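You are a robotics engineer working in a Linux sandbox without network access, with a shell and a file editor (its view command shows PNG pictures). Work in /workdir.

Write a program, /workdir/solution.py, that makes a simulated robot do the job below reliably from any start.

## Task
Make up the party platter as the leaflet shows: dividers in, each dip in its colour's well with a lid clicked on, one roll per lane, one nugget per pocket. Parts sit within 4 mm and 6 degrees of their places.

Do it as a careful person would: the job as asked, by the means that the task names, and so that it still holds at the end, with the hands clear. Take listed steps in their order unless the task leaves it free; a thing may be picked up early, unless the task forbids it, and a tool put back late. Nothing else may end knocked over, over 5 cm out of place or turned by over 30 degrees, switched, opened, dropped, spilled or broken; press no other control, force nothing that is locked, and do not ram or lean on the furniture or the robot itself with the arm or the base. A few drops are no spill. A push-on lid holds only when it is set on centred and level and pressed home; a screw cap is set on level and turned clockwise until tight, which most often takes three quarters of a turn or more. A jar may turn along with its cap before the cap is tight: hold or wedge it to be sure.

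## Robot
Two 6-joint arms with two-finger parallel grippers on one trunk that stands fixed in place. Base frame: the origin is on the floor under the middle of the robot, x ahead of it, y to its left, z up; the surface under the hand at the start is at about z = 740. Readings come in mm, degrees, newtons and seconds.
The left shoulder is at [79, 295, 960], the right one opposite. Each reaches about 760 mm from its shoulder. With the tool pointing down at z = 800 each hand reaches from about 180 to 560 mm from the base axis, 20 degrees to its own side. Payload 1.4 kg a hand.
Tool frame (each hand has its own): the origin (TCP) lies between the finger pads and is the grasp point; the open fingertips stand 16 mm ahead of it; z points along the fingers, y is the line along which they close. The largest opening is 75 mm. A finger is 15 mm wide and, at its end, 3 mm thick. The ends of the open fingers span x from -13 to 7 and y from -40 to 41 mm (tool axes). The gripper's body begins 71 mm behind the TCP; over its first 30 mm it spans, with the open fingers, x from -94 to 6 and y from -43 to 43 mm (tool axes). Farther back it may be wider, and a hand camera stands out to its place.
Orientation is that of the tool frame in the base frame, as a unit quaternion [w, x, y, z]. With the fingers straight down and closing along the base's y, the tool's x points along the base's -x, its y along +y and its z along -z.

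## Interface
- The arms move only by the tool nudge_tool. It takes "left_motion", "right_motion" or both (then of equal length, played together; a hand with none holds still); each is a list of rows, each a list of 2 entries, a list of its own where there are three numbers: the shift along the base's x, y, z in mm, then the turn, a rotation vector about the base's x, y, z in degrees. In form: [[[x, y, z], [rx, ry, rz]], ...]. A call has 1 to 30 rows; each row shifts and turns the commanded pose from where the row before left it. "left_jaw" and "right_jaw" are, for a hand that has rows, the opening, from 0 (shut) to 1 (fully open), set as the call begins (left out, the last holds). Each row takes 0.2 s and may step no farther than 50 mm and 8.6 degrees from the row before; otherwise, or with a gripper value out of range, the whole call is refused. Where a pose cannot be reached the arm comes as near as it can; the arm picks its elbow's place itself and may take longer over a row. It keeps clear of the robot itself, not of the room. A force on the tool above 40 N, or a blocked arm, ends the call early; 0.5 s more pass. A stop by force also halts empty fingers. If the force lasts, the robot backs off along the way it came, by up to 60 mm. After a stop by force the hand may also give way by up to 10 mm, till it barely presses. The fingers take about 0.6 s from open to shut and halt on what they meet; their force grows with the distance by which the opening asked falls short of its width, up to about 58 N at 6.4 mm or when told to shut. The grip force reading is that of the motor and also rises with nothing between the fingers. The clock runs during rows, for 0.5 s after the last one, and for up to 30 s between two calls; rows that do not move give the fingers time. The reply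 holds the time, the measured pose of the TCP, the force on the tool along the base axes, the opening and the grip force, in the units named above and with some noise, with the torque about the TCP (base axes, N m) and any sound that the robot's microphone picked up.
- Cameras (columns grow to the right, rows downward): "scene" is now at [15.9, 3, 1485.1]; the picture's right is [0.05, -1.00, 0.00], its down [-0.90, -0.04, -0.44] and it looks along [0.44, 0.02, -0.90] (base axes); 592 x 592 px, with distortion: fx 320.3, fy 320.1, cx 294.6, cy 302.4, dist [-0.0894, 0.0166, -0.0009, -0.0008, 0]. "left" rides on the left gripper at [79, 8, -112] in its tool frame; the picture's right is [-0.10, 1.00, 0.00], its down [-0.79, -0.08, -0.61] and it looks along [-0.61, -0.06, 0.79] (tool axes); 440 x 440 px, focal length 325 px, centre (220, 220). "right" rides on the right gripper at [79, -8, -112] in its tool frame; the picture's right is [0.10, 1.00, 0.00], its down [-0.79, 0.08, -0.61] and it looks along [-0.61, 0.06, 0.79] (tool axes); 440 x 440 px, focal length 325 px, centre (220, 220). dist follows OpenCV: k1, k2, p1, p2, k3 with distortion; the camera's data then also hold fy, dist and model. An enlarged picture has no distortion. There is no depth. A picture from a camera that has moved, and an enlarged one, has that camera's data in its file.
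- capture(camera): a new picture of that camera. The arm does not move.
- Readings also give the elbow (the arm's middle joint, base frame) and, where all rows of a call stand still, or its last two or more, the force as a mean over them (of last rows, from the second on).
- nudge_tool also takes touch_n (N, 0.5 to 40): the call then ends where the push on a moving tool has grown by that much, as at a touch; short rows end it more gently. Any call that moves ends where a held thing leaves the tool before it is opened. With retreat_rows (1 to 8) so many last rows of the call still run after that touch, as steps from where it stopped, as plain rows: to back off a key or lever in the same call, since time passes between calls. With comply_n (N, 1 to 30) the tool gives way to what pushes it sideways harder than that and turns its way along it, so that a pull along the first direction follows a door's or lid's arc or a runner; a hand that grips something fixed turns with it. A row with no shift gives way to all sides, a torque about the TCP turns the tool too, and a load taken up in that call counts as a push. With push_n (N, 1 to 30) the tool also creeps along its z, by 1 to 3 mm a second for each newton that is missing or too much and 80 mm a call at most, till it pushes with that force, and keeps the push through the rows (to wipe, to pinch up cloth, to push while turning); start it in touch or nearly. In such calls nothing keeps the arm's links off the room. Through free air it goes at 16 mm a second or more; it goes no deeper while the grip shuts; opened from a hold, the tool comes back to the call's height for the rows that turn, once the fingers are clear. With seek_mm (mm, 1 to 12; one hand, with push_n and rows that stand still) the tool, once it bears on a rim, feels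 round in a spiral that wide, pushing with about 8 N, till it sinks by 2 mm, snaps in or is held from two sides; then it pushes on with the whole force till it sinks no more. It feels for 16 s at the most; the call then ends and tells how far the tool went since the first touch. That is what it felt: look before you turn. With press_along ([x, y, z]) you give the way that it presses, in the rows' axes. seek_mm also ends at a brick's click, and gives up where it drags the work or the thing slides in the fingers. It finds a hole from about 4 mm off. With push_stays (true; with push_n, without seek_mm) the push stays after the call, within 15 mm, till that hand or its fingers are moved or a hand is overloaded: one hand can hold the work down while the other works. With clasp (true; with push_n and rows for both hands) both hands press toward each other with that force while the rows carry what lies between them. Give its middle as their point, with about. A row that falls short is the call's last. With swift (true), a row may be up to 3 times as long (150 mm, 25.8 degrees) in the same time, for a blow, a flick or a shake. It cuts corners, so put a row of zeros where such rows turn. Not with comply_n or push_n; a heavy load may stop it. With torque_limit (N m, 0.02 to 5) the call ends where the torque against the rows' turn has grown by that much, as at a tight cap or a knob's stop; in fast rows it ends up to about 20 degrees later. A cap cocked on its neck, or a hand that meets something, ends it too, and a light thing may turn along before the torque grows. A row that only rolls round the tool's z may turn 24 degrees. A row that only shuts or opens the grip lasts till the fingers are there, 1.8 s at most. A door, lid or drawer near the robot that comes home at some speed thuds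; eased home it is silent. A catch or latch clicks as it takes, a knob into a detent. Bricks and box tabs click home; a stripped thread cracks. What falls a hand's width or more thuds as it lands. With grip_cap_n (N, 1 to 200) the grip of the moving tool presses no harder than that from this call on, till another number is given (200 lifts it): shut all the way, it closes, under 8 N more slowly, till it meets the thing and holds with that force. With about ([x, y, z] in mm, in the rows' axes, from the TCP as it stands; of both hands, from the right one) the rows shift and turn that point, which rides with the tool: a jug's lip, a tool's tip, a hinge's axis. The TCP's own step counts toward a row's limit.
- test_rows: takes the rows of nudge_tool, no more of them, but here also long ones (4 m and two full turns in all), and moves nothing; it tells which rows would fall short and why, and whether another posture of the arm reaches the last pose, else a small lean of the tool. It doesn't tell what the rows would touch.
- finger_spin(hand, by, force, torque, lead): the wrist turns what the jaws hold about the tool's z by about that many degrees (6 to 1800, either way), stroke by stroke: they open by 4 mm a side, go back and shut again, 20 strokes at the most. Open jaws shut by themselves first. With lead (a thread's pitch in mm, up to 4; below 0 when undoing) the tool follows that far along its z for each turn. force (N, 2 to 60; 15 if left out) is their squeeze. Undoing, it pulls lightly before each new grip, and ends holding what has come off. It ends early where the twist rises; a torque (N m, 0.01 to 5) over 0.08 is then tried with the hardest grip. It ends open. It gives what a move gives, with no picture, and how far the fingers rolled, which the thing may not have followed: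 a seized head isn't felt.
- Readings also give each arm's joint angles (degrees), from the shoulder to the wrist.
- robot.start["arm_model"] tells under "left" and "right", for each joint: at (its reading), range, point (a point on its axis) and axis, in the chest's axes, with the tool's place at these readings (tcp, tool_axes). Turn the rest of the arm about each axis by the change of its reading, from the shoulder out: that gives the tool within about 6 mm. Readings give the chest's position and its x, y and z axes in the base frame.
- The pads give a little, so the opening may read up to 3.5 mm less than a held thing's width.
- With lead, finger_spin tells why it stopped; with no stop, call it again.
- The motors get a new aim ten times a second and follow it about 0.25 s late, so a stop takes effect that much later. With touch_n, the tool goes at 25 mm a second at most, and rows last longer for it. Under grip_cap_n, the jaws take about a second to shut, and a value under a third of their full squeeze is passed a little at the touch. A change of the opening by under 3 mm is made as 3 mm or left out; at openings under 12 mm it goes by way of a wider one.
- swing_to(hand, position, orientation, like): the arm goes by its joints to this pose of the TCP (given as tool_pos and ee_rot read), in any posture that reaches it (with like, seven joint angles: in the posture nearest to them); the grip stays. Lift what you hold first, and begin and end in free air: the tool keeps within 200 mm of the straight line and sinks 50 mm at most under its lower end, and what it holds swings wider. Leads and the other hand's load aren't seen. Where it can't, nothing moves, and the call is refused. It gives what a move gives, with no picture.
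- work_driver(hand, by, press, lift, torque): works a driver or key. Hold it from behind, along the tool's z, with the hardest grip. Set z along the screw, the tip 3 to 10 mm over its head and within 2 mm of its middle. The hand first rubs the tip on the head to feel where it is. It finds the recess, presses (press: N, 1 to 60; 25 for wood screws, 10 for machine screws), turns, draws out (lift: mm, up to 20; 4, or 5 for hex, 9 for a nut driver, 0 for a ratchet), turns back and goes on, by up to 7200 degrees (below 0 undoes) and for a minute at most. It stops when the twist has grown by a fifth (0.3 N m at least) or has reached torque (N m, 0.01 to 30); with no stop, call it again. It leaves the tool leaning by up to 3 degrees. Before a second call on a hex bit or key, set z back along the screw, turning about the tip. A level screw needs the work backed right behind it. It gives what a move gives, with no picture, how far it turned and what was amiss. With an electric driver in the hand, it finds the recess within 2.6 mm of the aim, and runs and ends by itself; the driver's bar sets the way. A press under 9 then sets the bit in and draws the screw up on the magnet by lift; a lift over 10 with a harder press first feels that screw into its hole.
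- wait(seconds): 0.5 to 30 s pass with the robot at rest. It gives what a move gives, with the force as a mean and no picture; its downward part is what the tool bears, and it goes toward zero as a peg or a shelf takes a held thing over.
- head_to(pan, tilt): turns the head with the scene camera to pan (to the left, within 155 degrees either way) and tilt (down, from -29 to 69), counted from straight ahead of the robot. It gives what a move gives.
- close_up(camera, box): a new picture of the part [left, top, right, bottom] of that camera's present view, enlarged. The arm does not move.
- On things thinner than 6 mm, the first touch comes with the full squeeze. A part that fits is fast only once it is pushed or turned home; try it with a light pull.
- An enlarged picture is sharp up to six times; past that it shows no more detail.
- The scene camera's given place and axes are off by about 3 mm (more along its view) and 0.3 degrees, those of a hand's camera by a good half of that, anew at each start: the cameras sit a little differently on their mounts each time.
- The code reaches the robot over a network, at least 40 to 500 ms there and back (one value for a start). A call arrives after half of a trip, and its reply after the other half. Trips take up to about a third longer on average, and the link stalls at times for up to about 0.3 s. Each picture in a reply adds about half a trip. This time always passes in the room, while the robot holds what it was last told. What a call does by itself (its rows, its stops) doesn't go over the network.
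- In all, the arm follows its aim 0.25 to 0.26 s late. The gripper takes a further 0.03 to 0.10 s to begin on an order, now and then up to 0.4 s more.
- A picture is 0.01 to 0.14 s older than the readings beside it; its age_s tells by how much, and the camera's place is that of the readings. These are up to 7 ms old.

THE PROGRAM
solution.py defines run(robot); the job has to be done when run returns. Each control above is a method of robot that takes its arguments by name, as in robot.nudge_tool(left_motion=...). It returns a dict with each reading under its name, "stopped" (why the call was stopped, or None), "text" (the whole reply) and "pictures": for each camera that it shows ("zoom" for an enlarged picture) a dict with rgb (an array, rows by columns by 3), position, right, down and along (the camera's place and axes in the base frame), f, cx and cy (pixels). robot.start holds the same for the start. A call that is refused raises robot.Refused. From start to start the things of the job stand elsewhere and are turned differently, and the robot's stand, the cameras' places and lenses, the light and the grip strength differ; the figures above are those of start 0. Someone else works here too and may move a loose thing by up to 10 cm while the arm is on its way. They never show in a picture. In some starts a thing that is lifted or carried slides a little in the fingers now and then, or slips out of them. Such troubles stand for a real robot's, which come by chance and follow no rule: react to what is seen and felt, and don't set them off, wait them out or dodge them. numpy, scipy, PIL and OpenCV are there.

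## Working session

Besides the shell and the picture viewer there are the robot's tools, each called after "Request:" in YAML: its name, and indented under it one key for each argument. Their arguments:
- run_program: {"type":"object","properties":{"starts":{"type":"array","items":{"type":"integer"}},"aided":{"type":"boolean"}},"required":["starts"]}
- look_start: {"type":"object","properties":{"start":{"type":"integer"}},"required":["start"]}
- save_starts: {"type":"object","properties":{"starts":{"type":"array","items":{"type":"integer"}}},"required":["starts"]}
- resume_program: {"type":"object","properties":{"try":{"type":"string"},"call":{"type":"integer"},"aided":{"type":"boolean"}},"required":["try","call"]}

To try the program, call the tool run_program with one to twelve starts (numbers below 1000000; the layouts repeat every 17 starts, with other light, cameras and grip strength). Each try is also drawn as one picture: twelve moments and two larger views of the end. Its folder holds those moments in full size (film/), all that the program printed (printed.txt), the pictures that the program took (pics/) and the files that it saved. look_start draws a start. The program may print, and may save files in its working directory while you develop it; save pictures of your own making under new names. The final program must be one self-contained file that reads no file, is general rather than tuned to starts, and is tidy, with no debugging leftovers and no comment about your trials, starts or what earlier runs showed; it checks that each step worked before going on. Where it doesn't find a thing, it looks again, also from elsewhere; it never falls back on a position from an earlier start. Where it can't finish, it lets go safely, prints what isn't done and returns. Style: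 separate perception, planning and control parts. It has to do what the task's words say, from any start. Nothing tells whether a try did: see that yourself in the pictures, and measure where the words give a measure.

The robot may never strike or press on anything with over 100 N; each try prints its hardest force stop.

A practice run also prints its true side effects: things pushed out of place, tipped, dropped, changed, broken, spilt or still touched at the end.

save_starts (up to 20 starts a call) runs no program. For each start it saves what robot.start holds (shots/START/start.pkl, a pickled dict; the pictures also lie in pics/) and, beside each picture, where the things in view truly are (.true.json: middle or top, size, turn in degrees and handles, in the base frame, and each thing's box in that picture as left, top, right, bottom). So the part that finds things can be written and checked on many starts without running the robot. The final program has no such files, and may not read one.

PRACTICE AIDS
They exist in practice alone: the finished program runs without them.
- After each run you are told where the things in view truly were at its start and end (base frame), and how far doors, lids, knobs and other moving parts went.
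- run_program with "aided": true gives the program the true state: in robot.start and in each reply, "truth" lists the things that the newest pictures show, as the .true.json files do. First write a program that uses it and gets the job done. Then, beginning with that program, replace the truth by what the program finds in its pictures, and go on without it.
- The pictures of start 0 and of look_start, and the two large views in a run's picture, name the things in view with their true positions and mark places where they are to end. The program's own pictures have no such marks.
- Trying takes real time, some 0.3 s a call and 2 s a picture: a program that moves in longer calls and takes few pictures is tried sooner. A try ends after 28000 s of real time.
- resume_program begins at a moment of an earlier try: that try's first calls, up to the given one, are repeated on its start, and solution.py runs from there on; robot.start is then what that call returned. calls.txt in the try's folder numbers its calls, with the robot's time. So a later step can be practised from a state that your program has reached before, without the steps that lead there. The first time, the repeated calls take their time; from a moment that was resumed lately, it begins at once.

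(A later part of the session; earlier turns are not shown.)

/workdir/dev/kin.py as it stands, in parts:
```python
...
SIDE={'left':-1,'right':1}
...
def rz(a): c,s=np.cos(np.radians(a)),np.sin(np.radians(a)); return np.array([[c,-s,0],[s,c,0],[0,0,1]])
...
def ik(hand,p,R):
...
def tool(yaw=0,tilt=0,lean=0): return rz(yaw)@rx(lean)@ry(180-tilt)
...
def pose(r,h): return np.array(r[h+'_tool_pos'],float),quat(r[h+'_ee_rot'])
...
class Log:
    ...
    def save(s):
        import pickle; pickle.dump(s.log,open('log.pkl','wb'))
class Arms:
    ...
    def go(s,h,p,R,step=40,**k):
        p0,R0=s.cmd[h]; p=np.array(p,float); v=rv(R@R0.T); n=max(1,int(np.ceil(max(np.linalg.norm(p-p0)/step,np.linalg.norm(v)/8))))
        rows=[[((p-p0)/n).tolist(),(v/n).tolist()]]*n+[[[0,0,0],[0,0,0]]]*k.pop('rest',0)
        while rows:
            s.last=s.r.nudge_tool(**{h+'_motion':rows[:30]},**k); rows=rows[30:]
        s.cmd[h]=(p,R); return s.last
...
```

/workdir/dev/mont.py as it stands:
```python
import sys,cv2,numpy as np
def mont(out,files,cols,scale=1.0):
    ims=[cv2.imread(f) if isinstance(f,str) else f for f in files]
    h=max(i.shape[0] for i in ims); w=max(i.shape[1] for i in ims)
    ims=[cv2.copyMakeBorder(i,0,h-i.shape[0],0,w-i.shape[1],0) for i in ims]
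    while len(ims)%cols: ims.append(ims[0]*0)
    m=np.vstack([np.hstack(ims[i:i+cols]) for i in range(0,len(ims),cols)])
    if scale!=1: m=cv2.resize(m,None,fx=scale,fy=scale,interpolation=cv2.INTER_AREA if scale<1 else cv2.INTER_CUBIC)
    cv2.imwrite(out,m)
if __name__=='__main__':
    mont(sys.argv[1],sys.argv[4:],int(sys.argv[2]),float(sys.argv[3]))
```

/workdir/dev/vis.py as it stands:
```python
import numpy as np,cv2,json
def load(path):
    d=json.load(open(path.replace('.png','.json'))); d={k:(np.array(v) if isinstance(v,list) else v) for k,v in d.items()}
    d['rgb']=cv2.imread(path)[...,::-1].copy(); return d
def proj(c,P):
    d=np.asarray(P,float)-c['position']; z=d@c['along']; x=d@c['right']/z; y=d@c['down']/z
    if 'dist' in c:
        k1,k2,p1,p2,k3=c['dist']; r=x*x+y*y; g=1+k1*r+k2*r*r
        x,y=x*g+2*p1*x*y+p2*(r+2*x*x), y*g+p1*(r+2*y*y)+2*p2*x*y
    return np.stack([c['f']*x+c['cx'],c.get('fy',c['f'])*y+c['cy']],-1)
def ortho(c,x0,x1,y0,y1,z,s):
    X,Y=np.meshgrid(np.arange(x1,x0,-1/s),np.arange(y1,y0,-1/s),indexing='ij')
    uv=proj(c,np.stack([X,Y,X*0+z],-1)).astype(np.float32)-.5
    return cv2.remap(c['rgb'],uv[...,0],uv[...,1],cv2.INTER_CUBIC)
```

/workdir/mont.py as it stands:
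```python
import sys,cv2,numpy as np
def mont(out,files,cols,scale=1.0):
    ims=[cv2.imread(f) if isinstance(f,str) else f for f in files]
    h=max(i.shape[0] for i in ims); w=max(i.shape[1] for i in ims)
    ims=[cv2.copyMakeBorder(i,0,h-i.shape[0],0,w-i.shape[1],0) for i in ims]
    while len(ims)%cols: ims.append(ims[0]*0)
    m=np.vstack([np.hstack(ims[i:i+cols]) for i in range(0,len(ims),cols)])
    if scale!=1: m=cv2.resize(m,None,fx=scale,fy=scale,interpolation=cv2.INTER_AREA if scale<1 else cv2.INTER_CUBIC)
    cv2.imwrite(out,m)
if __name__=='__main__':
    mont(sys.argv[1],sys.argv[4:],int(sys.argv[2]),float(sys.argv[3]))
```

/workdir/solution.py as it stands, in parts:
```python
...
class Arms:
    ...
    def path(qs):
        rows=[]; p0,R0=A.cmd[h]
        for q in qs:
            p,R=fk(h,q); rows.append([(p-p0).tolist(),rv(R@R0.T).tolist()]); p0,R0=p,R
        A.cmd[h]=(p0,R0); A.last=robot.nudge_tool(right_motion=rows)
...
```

```bash
cd /workdir
cat > dev/a5.py <<'E'
import sys; sys.path.insert(0,'dev')
from trk import *
np.set_printoptions(precision=1,suppress=True,linewidth=200)
def ray(c,u): return c['along']+c['right']*(u[0]-c['cx'])/c['f']+c['down']*(u[1]-c['cy'])/c['f']
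cs=[load(f'runs/002_start0/pics/{i:03d}_zoom.png') for i in (4,5,6,7)]
U=np.array([(29,12),(728,95),(80,597),(531,671)])/1.3
def corners(v):
    x,y,w,L,a,yaw=v; R=rz(yaw); u=np.array([np.cos(np.radians(a)),0,np.sin(np.radians(a))])*L
    return [np.array([x,y,741])+R@(np.array([0,s*w/2,0])+u*t) for t,s in ((1,1),(1,-1),(0,1),(0,-1))]
s=least_squares(lambda v:np.concatenate([proj(c,p)-u for c,p,u in zip(cs,corners(v),U)]),[530,-16,380,300,45,0]); print(s.x,s.fun,corners(s.x))
c=load('runs/002_start0/pics/008_zoom.png')
for u in ((0,476),(591,503)):
    r=ray(c,u)
    for z in (850,860,870): print(c['position']+r*(z-c['position'][2])/r[2])
c=load('runs/002_start0/pics/016_zoom.png')
for u in ((210,44),(585,58),(519,535),(72,505)):
    r=ray(c,u); print('Y',c['position']+r*(748-c['position'][2])/r[2])
c=load('runs/002_start0/pics/013_zoom.png')
for u in ((22,81),(406,96),(520,585),(60,565)):
    r=ray(c,u); print('P',c['position']+r*(748-c['position'][2])/r[2])
E
python3 dev/a5.py
cat > dev/e4.py <<'E'
def run(robot):
    robot=Log(robot); A=Arms(robot); out=open('out.txt','w')
    park={'left':[300,500,1000],'right':[300,-500,1000]}
    for h in SIDE: A.go(h,park[h],tool())
    c=robot.capture(camera='scene')['pictures']['scene']
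    C=np.array([t for t in robot.start['truth'] if 'party' in t['name']][0]['centre']); C[2]=750
    def zoom(x0,x1,y0,y1):
        u=proj(c,np.array([(x,y,750) for x in (x0,x1) for y in (y0,y1)])); lo=u.min(0); hi=u.max(0); m=(lo+hi)/2; r=(hi-lo).max()/2
        robot.close_up(camera='scene',box=[int(v) for v in np.r_[m-r,m+r].clip(0,591)])
    zoom(C[0]-135,C[0]+135,C[1]-180,C[1]+180)
    zoom(C[0]-220,C[0]+400,C[1]+150,C[1]+540)
    zoom(C[0]-220,C[0]+400,C[1]-540,C[1]-150)
    for h in SIDE:
        s=SIDE[h]
        A.go(h,[310,C[1]-s*330,900],tool(0,-28),rest=1); robot.capture(camera=h); print(A.last['stopped'],file=out)
        az=np.degrees(np.arctan2(C[1]+300*s,C[0]-60))
        for yaw,tilt,lean,d in ((0,0,0,300),(55,10,0,250),(0,20,0,270),(-50,0,0,300),(-80,-10,0,260),(-10,-20,0,300)):
            R=tool(az+s*yaw,tilt,lean); look=R@np.array([-0.61,0,0.79])
            p=C-look*d-R@[79,0,-112]; p[2]=max(p[2],850); p[0]=max(p[0],260)
            for k in range(30):
                q=ik(h,p,R)
                if q is not None and q[2]>35 and q[3]<84: break
                p[:2]+=(np.array([60,-300*s])-p[:2])*.02
            A.go(h,p,R,rest=1); robot.capture(camera=h); print(q.round(),A.last['stopped'],(pose(A.last,h)[0]-p).round(),file=out)
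        A.go(h,[330,-s*250,950],tool()); A.go(h,park[h],tool())
    out.close(); robot.save()
E
(cat dev/kin.py; sed -n '/^def proj/,/^def ortho/p' dev/vis.py | head -n -1; cat dev/e4.py) > solution.py
```

```text
[553.4 -22.9 421.8 302.9  60.6  -1.6] [-0.6 -0.2 -0.6  0.2  0.8 -0.4  0.7  0.5] [array([ 708. ,  183.8, 1004.8]), array([ 696.3, -237.8, 1004.8]), array([559.2, 187.9, 741. ]), array([ 547.5, -233.7,  741. ])]
[169.  151.2 850. ]
[166.6 148.9 860. ]
[164.2 146.5 870. ]
[ 169.7 -171.6  850. ]
[ 167.3 -168.8  860. ]
[ 164.9 -166.1  870. ]
Y [522.5 429.  748. ]
Y [523.3 172.  748. ]
Y [195.9 170.4 748. ]
Y [200.9 429.5 748. ]
P [ 523.9 -200.6  748. ]
P [ 524.3 -458.6  748. ]
P [ 196.3 -459.   748. ]
P [ 195.2 -200.7  748. ]
```

Request:
run_program:
  starts: [2,4]
  aided: true

```text
start 2: the program ran to its end; ended at 45 s after 38 calls; force stops 0; side effects: none; picture: runs/006_start2/film.png
truly, at the start (base frame, mm): party platter middle [350.0, 34.0, 755.0], turned -90.0 degrees; platter divider middle [345.0, -343.0, 767.0], turned -90.0 degrees; platter divider middle [345.0, -389.0, 767.0], turned -90.0 degrees; golden spring roll middle [200.0, 401.0, 760.0], turned -87.0 degrees; golden spring roll middle [258.0, 407.0, 760.0], turned -92.0 degrees; golden spring roll middle [316.0, 401.0, 760.0], turned -89.0 degrees; golden spring roll middle [374.0, 407.0, 760.0], turned -93.0 degrees; golden spring roll middle [434.0, 466.0, 760.0], turned -78.0 degrees; golden spring roll middle [494.0, 471.0, 760.0], turned -86.0 degrees; golden nugget middle [200.0, 270.0, 759.0], turned -85.0 degrees; golden nugget middle [258.0, 278.0, 759.0], turned -96.0 degrees; golden nugget middle [316.0, 270.0, 759.0], turned 92.0 degrees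; golden nugget middle [374.0, 278.0, 759.0], turned -87.0 degrees; golden nugget middle [462.0, 269.0, 759.0], turned 19.0 degrees; golden nugget middle [628.0, 313.0, 751.0], turned 85.0 degrees; chilli dip cup middle [335.0, -189.0, 764.0], turned -90.0 degrees
truly, at the end (base frame, mm): party platter middle [350.0, 34.0, 755.0], turned -90.0 degrees; platter divider middle [345.0, -343.0, 767.0], turned -90.0 degrees; platter divider middle [345.0, -389.0, 767.0], turned -90.0 degrees; golden spring roll middle [200.0, 401.0, 760.0], turned -87.0 degrees; golden spring roll middle [258.0, 407.0, 760.0], turned -92.0 degrees; golden spring roll middle [316.0, 401.0, 760.0], turned -89.0 degrees; golden spring roll middle [374.0, 407.0, 760.0], turned -93.0 degrees; golden spring roll middle [434.0, 466.0, 760.0], turned -78.0 degrees; golden spring roll middle [494.0, 471.0, 760.0], turned -86.0 degrees; golden nugget middle [200.0, 270.0, 759.0], turned -85.0 degrees; golden nugget middle [258.0, 278.0, 759.0], turned -96.0 degrees; golden nugget middle [316.0, 270.0, 759.0], turned 92.0 degrees; golden nugget middle [374.0, 278.0, 759.0], turned -87.0 degrees; golden nugget middle [462.0, 269.0, 759.0], turned 19.0 degrees; golden nugget middle [628.0, 313.0, 751.0], turned 85.0 degrees; chilli dip cup middle [335.0, -189.0, 764.0], turned -90.0 degrees

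start 4: the program ran to its end; ended at 54 s after 38 calls; force stops 0; side effects: none; picture: runs/006_start4/film.png
truly, at the start (base frame, mm): party platter middle [317.0, 20.0, 755.0], turned -88.0 degrees; platter divider middle [339.0, -377.0, 767.0], turned -89.0 degrees; platter divider middle [340.0, -423.0, 767.0], turned -89.0 degrees; golden spring roll middle [189.0, 436.0, 760.0], turned -85.0 degrees; golden spring roll middle [246.0, 444.0, 760.0], turned -90.0 degrees; golden spring roll middle [305.0, 440.0, 760.0], turned -87.0 degrees; golden spring roll middle [362.0, 448.0, 760.0], turned -91.0 degrees; golden spring roll middle [421.0, 443.0, 760.0], turned -86.0 degrees; golden spring roll middle [531.0, 478.0, 756.0], turned 137.0 degrees; golden nugget middle [193.0, 305.0, 759.0], turned -83.0 degrees; golden nugget middle [251.0, 315.0, 759.0], turned -94.0 degrees; golden nugget middle [309.0, 309.0, 759.0], turned 94.0 degrees; golden nugget middle [367.0, 319.0, 759.0], turned -85.0 degrees; golden nugget middle [425.0, 313.0, 759.0], turned 88.0 degrees; golden nugget middle [479.0, 354.0, 759.0], turned 97.0 degrees; chilli dip cup middle [327.0, -223.0, 764.0], turned -89.0 degrees
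truly, at the end (base frame, mm): party platter middle [317.0, 20.0, 755.0], turned -88.0 degrees; platter divider middle [339.0, -377.0, 767.0], turned -89.0 degrees; platter divider middle [340.0, -423.0, 767.0], turned -89.0 degrees; golden spring roll middle [189.0, 436.0, 760.0], turned -85.0 degrees; golden spring roll middle [246.0, 444.0, 760.0], turned -90.0 degrees; golden spring roll middle [305.0, 440.0, 760.0], turned -87.0 degrees; golden spring roll middle [362.0, 448.0, 760.0], turned -91.0 degrees; golden spring roll middle [421.0, 443.0, 760.0], turned -86.0 degrees; golden spring roll middle [531.0, 478.0, 756.0], turned 137.0 degrees; golden nugget middle [193.0, 305.0, 759.0], turned -83.0 degrees; golden nugget middle [251.0, 315.0, 759.0], turned -94.0 degrees; golden nugget middle [309.0, 309.0, 759.0], turned 94.0 degrees; golden nugget middle [367.0, 319.0, 759.0], turned -85.0 degrees; golden nugget middle [425.0, 313.0, 759.0], turned 88.0 degrees; golden nugget middle [479.0, 354.0, 759.0], turned 97.0 degrees; chilli dip cup middle [327.0, -223.0, 764.0], turned -89.0 degrees
```

```bash
cd /workdir
cat runs/006_start4/out.txt; python3 mont.py tmp/a.png 4 0.8 $(for s in 2 4; do ls runs/006_start$s/pics/*zoom.png | tail -2; ls runs/006_start$s/pics/*left.png | sed -n 2p;  ls runs/006_start$s/pics/*right.png | sed -n 2p; done)
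```

```text
None
[ 46.  17. 110.  54.  90.  -2.] None [-1.  1.  0.]
[ 37.  20. 110.  46.  81. -65.] None [-1.  1.  1.]
[ 44.   1. 135.  24.  89.  -3.] None [ 2.  0. -0.]
[49. 26. 97. 57. 90. 52.] None [1. 1. 0.]
[46. 30. 97. 54. 80. 78.] None [ 0. -0.  3.]
[46. 38. 78. 84. 87.  8.] None [ 0.  0. -0.]
None
[ 50.  22. 102.  56.  90.  -1.] None [-1. -1.  1.]
[ 42.  26. 101.  48.  81. -64.] None [-1. -1.  1.]
[ 49.   6. 129.  25.  89.  -2.] None [ 2.  0. -1.]
[53. 32. 88. 60. 90. 51.] None [ 1. -2.  1.]
[50. 37. 87. 58. 80. 78.] None [0. 1. 4.]
[50. 39. 77. 84. 87.  8.] None [ 1.  0. -3.]
```

View /workdir/tmp/a.png

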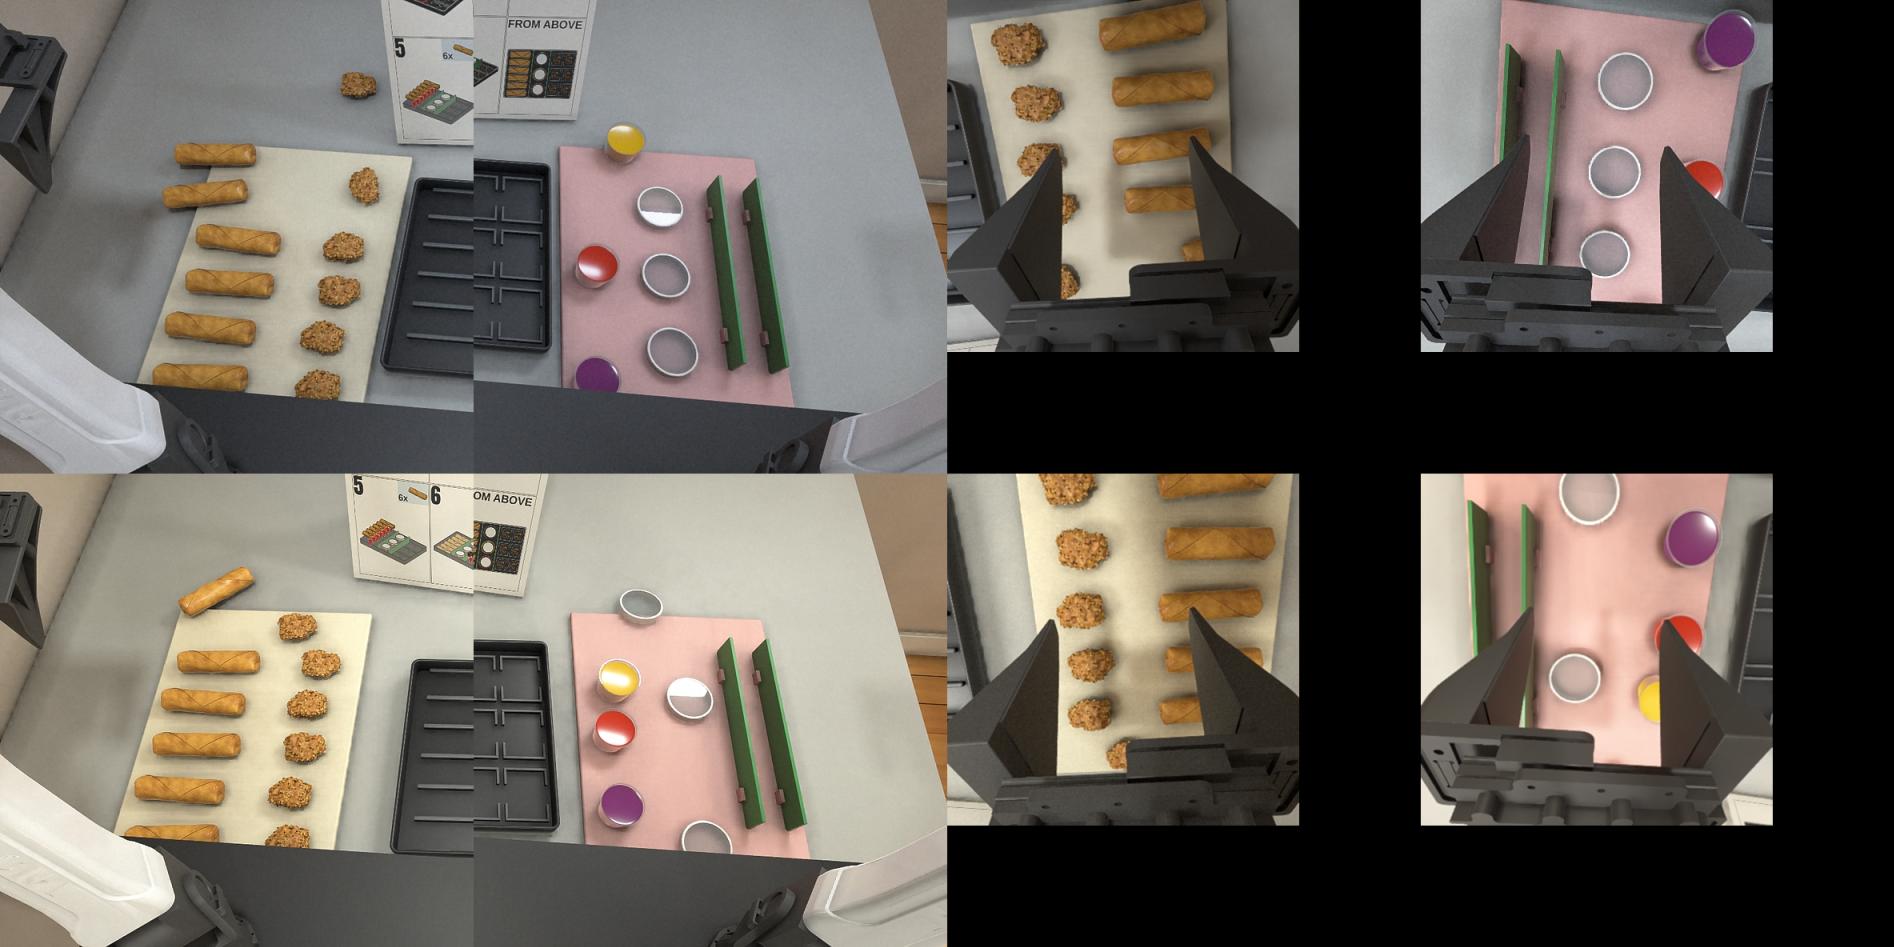

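```bash
cd /workdir; python3 - <<'E'
s=open('dev/e4.py').read()
s=s.replace("""A.go(h,[310,C[1]-s*330,900],tool(0,-28),rest=1); robot.capture(camera=h); print(A.last['stopped'],file=out)
""","""A.go(h,[240,C[1]-s*330,900],tool(0,-30),rest=1); robot.capture(camera=h); print(A.last['stopped'],(pose(A.last,h)[0]-A.cmd[h][0]).round(),file=out)
""")
s=s.replace("""        A.go(h,[330,-s*250,950],tool()); A.go""","""        A.go(h,[330,-s*250,900],tool())
        TT=robot.log[3][2]['truth']
        if h=='left':
            tg=[]
            for name in ('roll','nugget'):
                t=min([t for t in TT if name in t['name']],key=lambda t:abs(t['centre'][0]-350)); tg+=[(t['centre'],a) for a in ((-70,0,80) if name=='nugget' else (80,0))]
        else: tg=[([C[0]-15,C[1]-225,785],-30),([C[0]-10,C[1]-300,770],60),([C[0],C[1]-378,785],0)]
        for p,yaw in tg:
            R=tool(yaw); p=np.array(p,float); A.go(h,p+[0,0,60]+R[:,0]*25,R,rest=1); robot.capture(camera=h); print(A.last['stopped'],(pose(A.last,h)[0]-A.cmd[h][0]).round(),file=out)
        A.go(h,[330,-s*300,950],tool()); A.go""")
open('dev/e4.py','w').write(s)
E
(cat dev/kin.py; sed -n '/^def proj/,/^def ortho/p' dev/vis.py | head -n -1; cat dev/e4.py) > solution.py
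```

```text
(no output)
```

Request:
run_program:
  starts: [1,3,5,6,7,8,9,10,11,12,13,14]
  aided: true

```text
start 1: the program ran to its end; ended at 76 s after 56 calls; force stops 0; side effects: none; picture: runs/007_start1/film.png
truly, at the start (base frame, mm): party platter middle [409.0, -13.0, 755.0], turned -90.0 degrees; platter divider middle [445.0, -393.0, 767.0], turned -90.0 degrees; platter divider middle [445.0, -439.0, 767.0], turned -90.0 degrees; golden spring roll middle [294.0, 422.0, 760.0], turned 90.0 degrees; golden spring roll middle [342.0, 377.0, 760.0], turned -91.0 degrees; golden spring roll middle [400.0, 372.0, 760.0], turned -88.0 degrees; golden spring roll middle [458.0, 380.0, 760.0], turned -92.0 degrees; golden spring roll middle [516.0, 375.0, 760.0], turned -87.0 degrees; golden spring roll middle [594.0, 432.0, 760.0], turned 0.0 degrees; golden nugget middle [287.0, 239.0, 759.0], turned -84.0 degrees; golden nugget middle [401.0, 244.0, 759.0], turned -124.0 degrees; golden nugget middle [461.0, 251.0, 759.0], turned -86.0 degrees; golden nugget middle [548.0, 245.0, 759.0], turned 143.0 degrees; golden nugget middle [753.0, 226.0, 751.0], turned 60.0 degrees; chilli dip cup middle [477.0, -246.0, 764.0], turned -152.0 degrees; mustard dip cup middle [563.0, -241.0, 764.0], turned 57.0 degrees
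truly, at the end (base frame, mm): party platter middle [409.0, -13.0, 755.0], turned -90.0 degrees; platter divider middle [445.0, -393.0, 767.0], turned -90.0 degrees; platter divider middle [445.0, -439.0, 767.0], turned -90.0 degrees; golden spring roll middle [294.0, 422.0, 760.0], turned 90.0 degrees; golden spring roll middle [342.0, 377.0, 760.0], turned -91.0 degrees; golden spring roll middle [400.0, 372.0, 760.0], turned -88.0 degrees; golden spring roll middle [458.0, 380.0, 760.0], turned -92.0 degrees; golden spring roll middle [516.0, 375.0, 760.0], turned -87.0 degrees; golden spring roll middle [594.0, 432.0, 760.0], turned 0.0 degrees; golden nugget middle [287.0, 239.0, 759.0], turned -84.0 degrees; golden nugget middle [401.0, 244.0, 759.0], turned -124.0 degrees; golden nugget middle [584.0, 375.0, 759.0], turned 2.0 degrees; golden nugget middle [461.0, 251.0, 759.0], turned -86.0 degrees; golden nugget middle [548.0, 245.0, 759.0], turned 143.0 degrees; golden nugget middle [753.0, 226.0, 751.0], turned 60.0 degrees; chilli dip cup middle [477.0, -246.0, 764.0], turned -152.0 degrees

start 3: the program ran to its end; ended at 79 s after 56 calls; force stops 0; side effects: none; picture: runs/007_start3/film.png
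truly, at the start (base frame, mm): party platter middle [365.0, -75.0, 755.0], turned -91.0 degrees; platter divider middle [327.0, -462.0, 767.0], turned -91.0 degrees; platter divider middle [326.0, -508.0, 767.0], turned -91.0 degrees; golden spring roll middle [200.0, 301.0, 760.0], turned -87.0 degrees; golden spring roll middle [258.0, 307.0, 760.0], turned -92.0 degrees; golden spring roll middle [316.0, 301.0, 760.0], turned -89.0 degrees; golden spring roll middle [374.0, 307.0, 760.0], turned -93.0 degrees; golden spring roll middle [432.0, 301.0, 760.0], turned -88.0 degrees; golden spring roll middle [490.0, 307.0, 760.0], turned -91.0 degrees; golden nugget middle [200.0, 170.0, 759.0], turned -85.0 degrees; golden nugget middle [258.0, 178.0, 759.0], turned -96.0 degrees; golden nugget middle [316.0, 170.0, 759.0], turned 92.0 degrees; golden nugget middle [388.0, 147.0, 759.0], turned -63.0 degrees; golden nugget middle [617.0, 183.0, 751.0], turned 11.0 degrees; golden nugget middle [479.0, 198.0, 759.0], turned 156.0 degrees; chilli dip cup middle [353.0, -317.0, 764.0], turned -93.0 degrees
truly, at the end (base frame, mm): party platter middle [294.0, -62.0, 755.0], turned -89.0 degrees; platter divider middle [327.0, -462.0, 767.0], turned -91.0 degrees; platter divider middle [326.0, -508.0, 767.0], turned -91.0 degrees; golden spring roll middle [200.0, 301.0, 760.0], turned -87.0 degrees; golden spring roll middle [258.0, 307.0, 760.0], turned -92.0 degrees; golden spring roll middle [316.0, 301.0, 760.0], turned -89.0 degrees; golden spring roll middle [374.0, 307.0, 760.0], turned -93.0 degrees; golden spring roll middle [432.0, 301.0, 760.0], turned -88.0 degrees; golden spring roll middle [490.0, 307.0, 760.0], turned -91.0 degrees; golden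 nugget middle [200.0, 170.0, 759.0], turned -85.0 degrees; golden nugget middle [258.0, 178.0, 759.0], turned -96.0 degrees; golden nugget middle [316.0, 170.0, 759.0], turned 92.0 degrees; golden nugget middle [388.0, 147.0, 759.0], turned -63.0 degrees; golden nugget middle [617.0, 183.0, 751.0], turned 11.0 degrees; golden nugget middle [479.0, 198.0, 759.0], turned 156.0 degrees; chilli dip cup middle [353.0, -317.0, 764.0], turned -93.0 degrees

start 5: the program ran to its end; ended at 70 s after 56 calls; force stops 0; side effects: none; picture: runs/007_start5/film.png
truly, at the start (base frame, mm): party platter middle [342.0, 49.0, 755.0], turned -89.0 degrees; platter divider middle [345.0, -343.0, 767.0], turned -90.0 degrees; platter divider middle [345.0, -389.0, 767.0], turned -90.0 degrees; golden spring roll middle [179.0, 472.0, 760.0], turned 108.0 degrees; golden spring roll middle [241.0, 430.0, 760.0], turned -88.0 degrees; golden spring roll middle [299.0, 428.0, 760.0], turned -85.0 degrees; golden spring roll middle [356.0, 438.0, 760.0], turned -89.0 degrees; golden spring roll middle [415.0, 435.0, 760.0], turned -84.0 degrees; golden spring roll middle [531.0, 482.0, 752.0], turned 119.0 degrees; golden nugget middle [192.0, 290.0, 759.0], turned -81.0 degrees; golden nugget middle [249.0, 301.0, 759.0], turned -92.0 degrees; golden nugget middle [307.0, 297.0, 759.0], turned 96.0 degrees; golden nugget middle [365.0, 309.0, 759.0], turned -83.0 degrees; golden nugget middle [472.0, 347.0, 759.0], turned -7.0 degrees; golden nugget middle [563.0, 336.0, 751.0], turned 159.0 degrees; chilli dip cup middle [335.0, -189.0, 764.0], turned -90.0 degrees
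truly, at the end (base frame, mm): party platter middle [342.0, 49.0, 755.0], turned -89.0 degrees; platter divider middle [345.0, -343.0, 767.0], turned -90.0 degrees; platter divider middle [345.0, -389.0, 767.0], turned -90.0 degrees; golden spring roll middle [179.0, 472.0, 760.0], turned 108.0 degrees; golden spring roll middle [241.0, 430.0, 760.0], turned -88.0 degrees; golden spring roll middle [299.0, 428.0, 760.0], turned -85.0 degrees; golden spring roll middle [356.0, 438.0, 760.0], turned -89.0 degrees; golden spring roll middle [415.0, 435.0, 760.0], turned -84.0 degrees; golden spring roll middle [531.0, 482.0, 752.0], turned 119.0 degrees; golden nugget middle [192.0, 290.0, 759.0], turned -81.0 degrees; golden nugget middle [249.0, 301.0, 759.0], turned -92.0 degrees; golden nugget middle [307.0, 297.0, 759.0], turned 96.0 degrees; golden nugget middle [365.0, 309.0, 759.0], turned -83.0 degrees; golden nugget middle [472.0, 347.0, 759.0], turned -7.0 degrees; golden nugget middle [563.0, 336.0, 751.0], turned 159.0 degrees; chilli dip cup middle [335.0, -189.0, 764.0], turned -90.0 degrees

start 6: the program ran to its end; ended at 72 s after 56 calls; force stops 0; side effects: none; picture: runs/007_start6/film.png
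truly, at the start (base frame, mm): party platter middle [347.0, 46.0, 755.0], turned -93.0 degrees; platter divider middle [338.0, -362.0, 767.0], turned -86.0 degrees; platter divider middle [342.0, -408.0, 767.0], turned -86.0 degrees; golden spring roll middle [183.0, 421.0, 760.0], turned -85.0 degrees; golden spring roll middle [241.0, 428.0, 760.0], turned -90.0 degrees; golden spring roll middle [299.0, 424.0, 760.0], turned -87.0 degrees; golden spring roll middle [357.0, 432.0, 760.0], turned -91.0 degrees; golden spring roll middle [415.0, 428.0, 760.0], turned -86.0 degrees; golden spring roll middle [509.0, 462.0, 759.0], turned -33.0 degrees; golden nugget middle [187.0, 332.0, 759.0], turned -88.0 degrees; golden nugget middle [183.0, 269.0, 759.0], turned 169.0 degrees; golden nugget middle [302.0, 270.0, 759.0], turned 177.0 degrees; golden nugget middle [346.0, 340.0, 759.0], turned -175.0 degrees; golden nugget middle [419.0, 297.0, 759.0], turned 88.0 degrees; golden nugget middle [632.0, 260.0, 751.0], turned -89.0 degrees; chilli dip cup middle [317.0, -210.0, 764.0], turned -86.0 degrees
truly, at the end (base frame, mm): party platter middle [347.0, 46.0, 755.0], turned -93.0 degrees; platter divider middle [338.0, -362.0, 767.0], turned -86.0 degrees; platter divider middle [342.0, -408.0, 767.0], turned -86.0 degrees; golden spring roll middle [183.0, 421.0, 760.0], turned -85.0 degrees; golden spring roll middle [241.0, 428.0, 760.0], turned -90.0 degrees; golden spring roll middle [299.0, 424.0, 760.0], turned -87.0 degrees; golden spring roll middle [357.0, 432.0, 760.0], turned -91.0 degrees; golden spring roll middle [415.0, 428.0, 760.0], turned -86.0 degrees; golden spring roll middle [509.0, 462.0, 759.0], turned -33.0 degrees; golden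 nugget middle [187.0, 332.0, 759.0], turned -88.0 degrees; golden nugget middle [183.0, 269.0, 759.0], turned 169.0 degrees; golden nugget middle [302.0, 270.0, 759.0], turned 177.0 degrees; golden nugget middle [346.0, 340.0, 759.0], turned -175.0 degrees; golden nugget middle [419.0, 297.0, 759.0], turned 88.0 degrees; golden nugget middle [632.0, 260.0, 751.0], turned -89.0 degrees; chilli dip cup middle [317.0, -210.0, 764.0], turned -86.0 degrees

start 7: the program ran to its end; ended at 83 s after 56 calls; force stops 0; side effects: none; picture: runs/007_start7/film.png
truly, at the start (base frame, mm): party platter middle [463.0, -53.0, 755.0], turned -91.0 degrees; platter divider middle [445.0, -443.0, 767.0], turned -90.0 degrees; platter divider middle [445.0, -489.0, 767.0], turned -90.0 degrees; golden spring roll middle [293.0, 340.0, 760.0], turned -88.0 degrees; golden spring roll middle [351.0, 346.0, 760.0], turned -93.0 degrees; golden spring roll middle [409.0, 339.0, 760.0], turned -90.0 degrees; golden spring roll middle [467.0, 345.0, 760.0], turned -94.0 degrees; golden spring roll middle [539.0, 376.0, 760.0], turned 96.0 degrees; golden nugget middle [292.0, 209.0, 759.0], turned -86.0 degrees; golden nugget middle [350.0, 217.0, 759.0], turned -97.0 degrees; golden nugget middle [408.0, 208.0, 759.0], turned 91.0 degrees; golden nugget middle [468.0, 201.0, 759.0], turned 89.0 degrees; golden nugget middle [524.0, 207.0, 759.0], turned 85.0 degrees; golden nugget middle [598.0, 230.0, 759.0], turned 11.0 degrees; chilli dip cup middle [435.0, -289.0, 764.0], turned -90.0 degrees; mustard dip cup middle [613.0, -379.0, 764.0], turned 40.0 degrees
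truly, at the end (base frame, mm): party platter middle [463.0, -53.0, 755.0], turned -91.0 degrees; platter divider middle [445.0, -443.0, 767.0], turned -90.0 degrees; platter divider middle [445.0, -489.0, 767.0], turned -90.0 degrees; golden spring roll middle [293.0, 340.0, 760.0], turned -88.0 degrees; golden spring roll middle [351.0, 346.0, 760.0], turned -93.0 degrees; golden spring roll middle [409.0, 339.0, 760.0], turned -90.0 degrees; golden spring roll middle [467.0, 345.0, 760.0], turned -94.0 degrees; golden spring roll middle [539.0, 376.0, 760.0], turned 96.0 degrees; golden spring roll middle [626.0, 333.0, 758.0], turned 151.0 degrees; golden nugget middle [292.0, 209.0, 759.0], turned -86.0 degrees; golden nugget middle [350.0, 217.0, 759.0], turned -97.0 degrees; golden nugget middle [408.0, 208.0, 759.0], turned 91.0 degrees; golden nugget middle [468.0, 201.0, 759.0], turned 89.0 degrees; golden nugget middle [524.0, 207.0, 759.0], turned 85.0 degrees; golden nugget middle [598.0, 230.0, 759.0], turned 11.0 degrees; chilli dip cup middle [435.0, -289.0, 764.0], turned -90.0 degrees

start 8: the program ran to its end; ended at 67 s after 56 calls; force stops 0; side effects: none; picture: runs/007_start8/film.png
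truly, at the start (base frame, mm): party platter middle [400.0, 34.0, 755.0], turned -90.0 degrees; platter divider middle [395.0, -343.0, 767.0], turned -90.0 degrees; platter divider middle [395.0, -389.0, 767.0], turned -90.0 degrees; golden spring roll middle [250.0, 401.0, 760.0], turned -87.0 degrees; golden spring roll middle [308.0, 407.0, 760.0], turned -92.0 degrees; golden spring roll middle [366.0, 401.0, 760.0], turned -89.0 degrees; golden spring roll middle [375.0, 492.0, 753.0], turned 0.0 degrees; golden spring roll middle [493.0, 469.0, 760.0], turned 85.0 degrees; golden nugget middle [250.0, 270.0, 759.0], turned -85.0 degrees; golden nugget middle [308.0, 278.0, 759.0], turned -96.0 degrees; golden nugget middle [366.0, 270.0, 759.0], turned 92.0 degrees; golden nugget middle [429.0, 381.0, 759.0], turned 159.0 degrees; golden nugget middle [633.0, 299.0, 751.0], turned -97.0 degrees; golden nugget middle [562.0, 306.0, 759.0], turned 83.0 degrees; chilli dip cup middle [385.0, -189.0, 764.0], turned -90.0 degrees; mustard dip cup middle [480.0, -189.0, 764.0], turned -90.0 degrees
truly, at the end (base frame, mm): party platter middle [400.0, 34.0, 755.0], turned -90.0 degrees; platter divider middle [395.0, -343.0, 767.0], turned -90.0 degrees; platter divider middle [395.0, -389.0, 767.0], turned -90.0 degrees; golden spring roll middle [250.0, 401.0, 760.0], turned -87.0 degrees; golden spring roll middle [308.0, 407.0, 760.0], turned -92.0 degrees; golden spring roll middle [366.0, 401.0, 760.0], turned -89.0 degrees; golden spring roll middle [375.0, 492.0, 753.0], turned 0.0 degrees; golden spring roll middle [493.0, 469.0, 760.0], turned 85.0 degrees; golden spring roll middle [582.0, 425.0, 753.0], turned -90.0 degrees; golden nugget middle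 [250.0, 270.0, 759.0], turned -85.0 degrees; golden nugget middle [308.0, 278.0, 759.0], turned -96.0 degrees; golden nugget middle [366.0, 270.0, 759.0], turned 92.0 degrees; golden nugget middle [429.0, 381.0, 759.0], turned 159.0 degrees; golden nugget middle [633.0, 299.0, 751.0], turned -97.0 degrees; golden nugget middle [562.0, 306.0, 759.0], turned 83.0 degrees; chilli dip cup middle [385.0, -189.0, 764.0], turned -90.0 degrees

start 9: the program ran to its end; ended at 87 s after 56 calls; force stops 0; side effects: none; picture: runs/007_start9/film.png
truly, at the start (base frame, mm): party platter middle [400.0, -16.0, 755.0], turned -90.0 degrees; platter divider middle [389.0, -405.0, 767.0], turned -88.0 degrees; platter divider middle [391.0, -451.0, 767.0], turned -88.0 degrees; golden spring roll middle [299.0, 443.0, 752.0], turned -1.0 degrees; golden spring roll middle [304.0, 357.0, 760.0], turned -92.0 degrees; golden spring roll middle [362.0, 351.0, 760.0], turned -89.0 degrees; golden spring roll middle [420.0, 357.0, 760.0], turned -93.0 degrees; golden spring roll middle [478.0, 351.0, 760.0], turned -88.0 degrees; golden spring roll middle [536.0, 358.0, 760.0], turned -91.0 degrees; golden nugget middle [237.0, 309.0, 759.0], turned 138.0 degrees; golden nugget middle [294.0, 236.0, 759.0], turned -1.0 degrees; golden nugget middle [362.0, 220.0, 759.0], turned 92.0 degrees; golden nugget middle [420.0, 228.0, 759.0], turned -87.0 degrees; golden nugget middle [564.0, 243.0, 759.0], turned -162.0 degrees; golden nugget middle [768.0, 246.0, 751.0], turned 137.0 degrees; chilli dip cup middle [373.0, -252.0, 764.0], turned -88.0 degrees
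truly, at the end (base frame, mm): party platter middle [400.0, -16.0, 755.0], turned -90.0 degrees; platter divider middle [389.0, -405.0, 767.0], turned -88.0 degrees; platter divider middle [391.0, -451.0, 767.0], turned -88.0 degrees; golden spring roll middle [299.0, 443.0, 752.0], turned -1.0 degrees; golden spring roll middle [304.0, 357.0, 760.0], turned -92.0 degrees; golden spring roll middle [362.0, 351.0, 760.0], turned -89.0 degrees; golden spring roll middle [420.0, 357.0, 760.0], turned -93.0 degrees; golden spring roll middle [478.0, 351.0, 760.0], turned -88.0 degrees; golden spring roll middle [536.0, 358.0, 760.0], turned -91.0 degrees; golden nugget middle [237.0, 309.0, 759.0], turned 138.0 degrees; golden nugget middle [294.0, 236.0, 759.0], turned -1.0 degrees; golden nugget middle [362.0, 220.0, 759.0], turned 92.0 degrees; golden nugget middle [420.0, 228.0, 759.0], turned -87.0 degrees; golden nugget middle [564.0, 243.0, 759.0], turned -162.0 degrees; golden nugget middle [768.0, 246.0, 751.0], turned 137.0 degrees; chilli dip cup middle [373.0, -252.0, 764.0], turned -88.0 degrees

start 10: the program ran to its end; ended at 75 s after 56 calls; force stops 0; side effects: none; picture: runs/007_start10/film.png
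truly, at the start (base frame, mm): party platter middle [450.0, 34.0, 755.0], turned -90.0 degrees; platter divider middle [433.0, -354.0, 767.0], turned -90.0 degrees; platter divider middle [433.0, -400.0, 767.0], turned -90.0 degrees; golden spring roll middle [300.0, 401.0, 760.0], turned -87.0 degrees; golden spring roll middle [358.0, 407.0, 760.0], turned -92.0 degrees; golden spring roll middle [416.0, 401.0, 760.0], turned -89.0 degrees; golden spring roll middle [474.0, 407.0, 760.0], turned -93.0 degrees; golden spring roll middle [532.0, 401.0, 760.0], turned -88.0 degrees; golden spring roll middle [618.0, 489.0, 758.0], turned -119.0 degrees; golden nugget middle [286.0, 274.0, 759.0], turned -74.0 degrees; golden nugget middle [358.0, 278.0, 759.0], turned -96.0 degrees; golden nugget middle [416.0, 270.0, 759.0], turned 92.0 degrees; golden nugget middle [474.0, 278.0, 759.0], turned -87.0 degrees; golden nugget middle [632.0, 368.0, 754.0], turned -92.0 degrees; golden nugget middle [630.0, 299.0, 756.0], turned 89.0 degrees; chilli dip cup middle [423.0, -200.0, 764.0], turned -90.0 degrees
truly, at the end (base frame, mm): party platter middle [450.0, 34.0, 755.0], turned -90.0 degrees; platter divider middle [433.0, -354.0, 767.0], turned -90.0 degrees; platter divider middle [433.0, -400.0, 767.0], turned -90.0 degrees; golden spring roll middle [300.0, 401.0, 760.0], turned -87.0 degrees; golden spring roll middle [358.0, 407.0, 760.0], turned -92.0 degrees; golden spring roll middle [416.0, 401.0, 760.0], turned -89.0 degrees; golden spring roll middle [474.0, 407.0, 760.0], turned -93.0 degrees; golden spring roll middle [532.0, 401.0, 760.0], turned -88.0 degrees; golden spring roll middle [618.0, 489.0, 758.0], turned -119.0 degrees; golden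 nugget middle [286.0, 274.0, 759.0], turned -74.0 degrees; golden nugget middle [358.0, 278.0, 759.0], turned -96.0 degrees; golden nugget middle [416.0, 270.0, 759.0], turned 92.0 degrees; golden nugget middle [474.0, 278.0, 759.0], turned -87.0 degrees; golden nugget middle [632.0, 368.0, 754.0], turned -92.0 degrees; golden nugget middle [630.0, 299.0, 756.0], turned 89.0 degrees; chilli dip cup middle [423.0, -200.0, 764.0], turned -90.0 degrees

start 11: the program ran to its end; ended at 70 s after 56 calls; force stops 0; side effects: none; picture: runs/007_start11/film.png
truly, at the start (base frame, mm): party platter middle [384.0, -8.0, 755.0], turned -89.0 degrees; platter divider middle [393.0, -404.0, 767.0], turned -90.0 degrees; platter divider middle [393.0, -450.0, 767.0], turned -90.0 degrees; golden spring roll middle [229.0, 432.0, 760.0], turned -102.0 degrees; golden spring roll middle [301.0, 379.0, 760.0], turned -94.0 degrees; golden spring roll middle [361.0, 333.0, 760.0], turned -88.0 degrees; golden spring roll middle [416.0, 375.0, 760.0], turned -95.0 degrees; golden spring roll middle [474.0, 367.0, 760.0], turned -90.0 degrees; golden spring roll middle [532.0, 370.0, 760.0], turned -93.0 degrees; golden nugget middle [226.0, 218.0, 759.0], turned -81.0 degrees; golden nugget middle [225.0, 299.0, 759.0], turned 108.0 degrees; golden nugget middle [354.0, 240.0, 759.0], turned 90.0 degrees; golden nugget middle [412.0, 246.0, 759.0], turned -89.0 degrees; golden nugget middle [525.0, 243.0, 759.0], turned -63.0 degrees; golden nugget middle [702.0, 308.0, 751.0], turned -4.0 degrees; chilli dip cup middle [344.0, -248.0, 764.0], turned 55.0 degrees
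truly, at the end (base frame, mm): party platter middle [384.0, -8.0, 755.0], turned -89.0 degrees; platter divider middle [393.0, -404.0, 767.0], turned -90.0 degrees; platter divider middle [393.0, -450.0, 767.0], turned -90.0 degrees; golden spring roll middle [229.0, 432.0, 760.0], turned -102.0 degrees; golden spring roll middle [301.0, 379.0, 760.0], turned -94.0 degrees; golden spring roll middle [361.0, 333.0, 760.0], turned -88.0 degrees; golden spring roll middle [416.0, 375.0, 760.0], turned -95.0 degrees; golden spring roll middle [474.0, 367.0, 760.0], turned -90.0 degrees; golden spring roll middle [532.0, 370.0, 760.0], turned -93.0 degrees; golden nugget middle [226.0, 218.0, 759.0], turned -81.0 degrees; golden nugget middle [225.0, 299.0, 759.0], turned 108.0 degrees; golden nugget middle [354.0, 240.0, 759.0], turned 90.0 degrees; golden nugget middle [412.0, 246.0, 759.0], turned -89.0 degrees; golden nugget middle [525.0, 243.0, 759.0], turned -63.0 degrees; golden nugget middle [702.0, 308.0, 751.0], turned -4.0 degrees; chilli dip cup middle [344.0, -248.0, 764.0], turned 55.0 degrees

start 12: the program ran to its end; ended at 76 s after 56 calls; force stops 0; side effects: none; picture: runs/007_start12/film.png
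truly, at the start (base frame, mm): party platter middle [440.0, -21.0, 755.0], turned -89.0 degrees; platter divider middle [390.0, -408.0, 767.0], turned -90.0 degrees; platter divider middle [390.0, -454.0, 767.0], turned -90.0 degrees; golden spring roll middle [226.0, 400.0, 760.0], turned 99.0 degrees; golden spring roll middle [306.0, 413.0, 760.0], turned -91.0 degrees; golden spring roll middle [350.0, 353.0, 760.0], turned -90.0 degrees; golden spring roll middle [399.0, 391.0, 760.0], turned 92.0 degrees; golden spring roll middle [466.0, 352.0, 760.0], turned -89.0 degrees; golden spring roll middle [524.0, 358.0, 760.0], turned -92.0 degrees; golden nugget middle [233.0, 224.0, 759.0], turned -86.0 degrees; golden nugget middle [291.0, 231.0, 759.0], turned -97.0 degrees; golden nugget middle [354.0, 247.0, 759.0], turned 89.0 degrees; golden nugget middle [407.0, 230.0, 759.0], turned -88.0 degrees; golden nugget middle [489.0, 200.0, 759.0], turned -84.0 degrees; golden nugget middle [654.0, 243.0, 751.0], turned -153.0 degrees; chilli dip cup middle [382.0, -254.0, 764.0], turned -90.0 degrees
truly, at the end (base frame, mm): party platter middle [440.0, -21.0, 755.0], turned -89.0 degrees; platter divider middle [390.0, -408.0, 767.0], turned -90.0 degrees; platter divider middle [390.0, -454.0, 767.0], turned -90.0 degrees; golden spring roll middle [226.0, 400.0, 760.0], turned 99.0 degrees; golden spring roll middle [306.0, 413.0, 760.0], turned -91.0 degrees; golden spring roll middle [350.0, 353.0, 760.0], turned -90.0 degrees; golden spring roll middle [399.0, 391.0, 760.0], turned 92.0 degrees; golden spring roll middle [466.0, 352.0, 760.0], turned -89.0 degrees; golden spring roll middle [524.0, 358.0, 760.0], turned -92.0 degrees; golden nugget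 middle [233.0, 224.0, 759.0], turned -86.0 degrees; golden nugget middle [291.0, 231.0, 759.0], turned -97.0 degrees; golden nugget middle [354.0, 247.0, 759.0], turned 89.0 degrees; golden nugget middle [407.0, 230.0, 759.0], turned -88.0 degrees; golden nugget middle [489.0, 200.0, 759.0], turned -84.0 degrees; golden nugget middle [654.0, 243.0, 751.0], turned -153.0 degrees; chilli dip cup middle [382.0, -254.0, 764.0], turned -90.0 degrees

start 13: the program ran to its end; ended at 71 s after 56 calls; force stops 0; side effects: none; picture: runs/007_start13/film.png
truly, at the start (base frame, mm): party platter middle [417.0, 22.0, 755.0], turned -89.0 degrees; platter divider middle [394.0, -361.0, 767.0], turned -90.0 degrees; platter divider middle [394.0, -407.0, 767.0], turned -90.0 degrees; golden spring roll middle [225.0, 450.0, 760.0], turned -84.0 degrees; golden spring roll middle [291.0, 421.0, 760.0], turned -91.0 degrees; golden spring roll middle [349.0, 416.0, 760.0], turned -88.0 degrees; golden spring roll middle [407.0, 423.0, 760.0], turned -92.0 degrees; golden spring roll middle [465.0, 418.0, 760.0], turned -87.0 degrees; golden spring roll middle [570.0, 487.0, 752.0], turned 106.0 degrees; golden nugget middle [217.0, 322.0, 759.0], turned 99.0 degrees; golden nugget middle [289.0, 271.0, 759.0], turned 15.0 degrees; golden nugget middle [351.0, 285.0, 759.0], turned 93.0 degrees; golden nugget middle [409.0, 294.0, 759.0], turned -86.0 degrees; golden nugget middle [600.0, 342.0, 751.0], turned 116.0 degrees; golden nugget middle [526.0, 389.0, 759.0], turned -91.0 degrees; chilli dip cup middle [383.0, -207.0, 764.0], turned -90.0 degrees
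truly, at the end (base frame, mm): party platter middle [417.0, 22.0, 755.0], turned -89.0 degrees; platter divider middle [394.0, -361.0, 767.0], turned -90.0 degrees; platter divider middle [394.0, -407.0, 767.0], turned -90.0 degrees; golden spring roll middle [225.0, 450.0, 760.0], turned -84.0 degrees; golden spring roll middle [291.0, 421.0, 760.0], turned -91.0 degrees; golden spring roll middle [349.0, 416.0, 760.0], turned -88.0 degrees; golden spring roll middle [407.0, 423.0, 760.0], turned -92.0 degrees; golden spring roll middle [465.0, 418.0, 760.0], turned -87.0 degrees; golden spring roll middle [570.0, 487.0, 752.0], turned 106.0 degrees; golden nugget middle [217.0, 322.0, 759.0], turned 99.0 degrees; golden nugget middle [289.0, 271.0, 759.0], turned 15.0 degrees; golden nugget middle [351.0, 285.0, 759.0], turned 93.0 degrees; golden nugget middle [409.0, 294.0, 759.0], turned -86.0 degrees; golden nugget middle [600.0, 342.0, 751.0], turned 116.0 degrees; golden nugget middle [526.0, 389.0, 759.0], turned -91.0 degrees; chilli dip cup middle [383.0, -207.0, 764.0], turned -90.0 degrees

start 14: the program ran to its end; ended at 79 s after 56 calls; force stops 0; side effects: none; picture: runs/007_start14/film.png
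truly, at the start (base frame, mm): party platter middle [352.0, 107.0, 755.0], turned -85.0 degrees; platter divider middle [345.0, -293.0, 767.0], turned -90.0 degrees; platter divider middle [345.0, -339.0, 767.0], turned -90.0 degrees; golden spring roll middle [192.0, 492.0, 760.0], turned -85.0 degrees; golden spring roll middle [250.0, 500.0, 760.0], turned -90.0 degrees; golden spring roll middle [308.0, 495.0, 760.0], turned -87.0 degrees; golden spring roll middle [366.0, 503.0, 760.0], turned -91.0 degrees; golden spring roll middle [424.0, 499.0, 760.0], turned -86.0 degrees; golden spring roll middle [482.0, 506.0, 760.0], turned -89.0 degrees; golden nugget middle [178.0, 354.0, 759.0], turned -97.0 degrees; golden nugget middle [254.0, 371.0, 759.0], turned -94.0 degrees; golden nugget middle [312.0, 365.0, 759.0], turned 94.0 degrees; golden nugget middle [370.0, 374.0, 759.0], turned -85.0 degrees; golden nugget middle [428.0, 342.0, 759.0], turned -101.0 degrees; golden nugget middle [579.0, 420.0, 751.0], turned 125.0 degrees; chilli dip cup middle [352.0, -155.0, 764.0], turned 84.0 degrees
truly, at the end (base frame, mm): party platter middle [352.0, 107.0, 755.0], turned -85.0 degrees; platter divider middle [345.0, -293.0, 767.0], turned -90.0 degrees; platter divider middle [345.0, -339.0, 767.0], turned -90.0 degrees; golden spring roll middle [192.0, 492.0, 760.0], turned -85.0 degrees; golden spring roll middle [250.0, 500.0, 760.0], turned -90.0 degrees; golden spring roll middle [308.0, 495.0, 760.0], turned -87.0 degrees; golden spring roll middle [366.0, 503.0, 760.0], turned -91.0 degrees; golden spring roll middle [424.0, 499.0, 760.0], turned -86.0 degrees; golden spring roll middle [482.0, 506.0, 760.0], turned -89.0 degrees; golden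 nugget middle [178.0, 354.0, 759.0], turned -97.0 degrees; golden nugget middle [254.0, 371.0, 759.0], turned -94.0 degrees; golden nugget middle [312.0, 365.0, 759.0], turned 94.0 degrees; golden nugget middle [370.0, 374.0, 759.0], turned -85.0 degrees; golden nugget middle [428.0, 342.0, 759.0], turned -101.0 degrees; golden nugget middle [579.0, 420.0, 751.0], turned 125.0 degrees; chilli dip cup middle [352.0, -155.0, 764.0], turned 84.0 degrees
```

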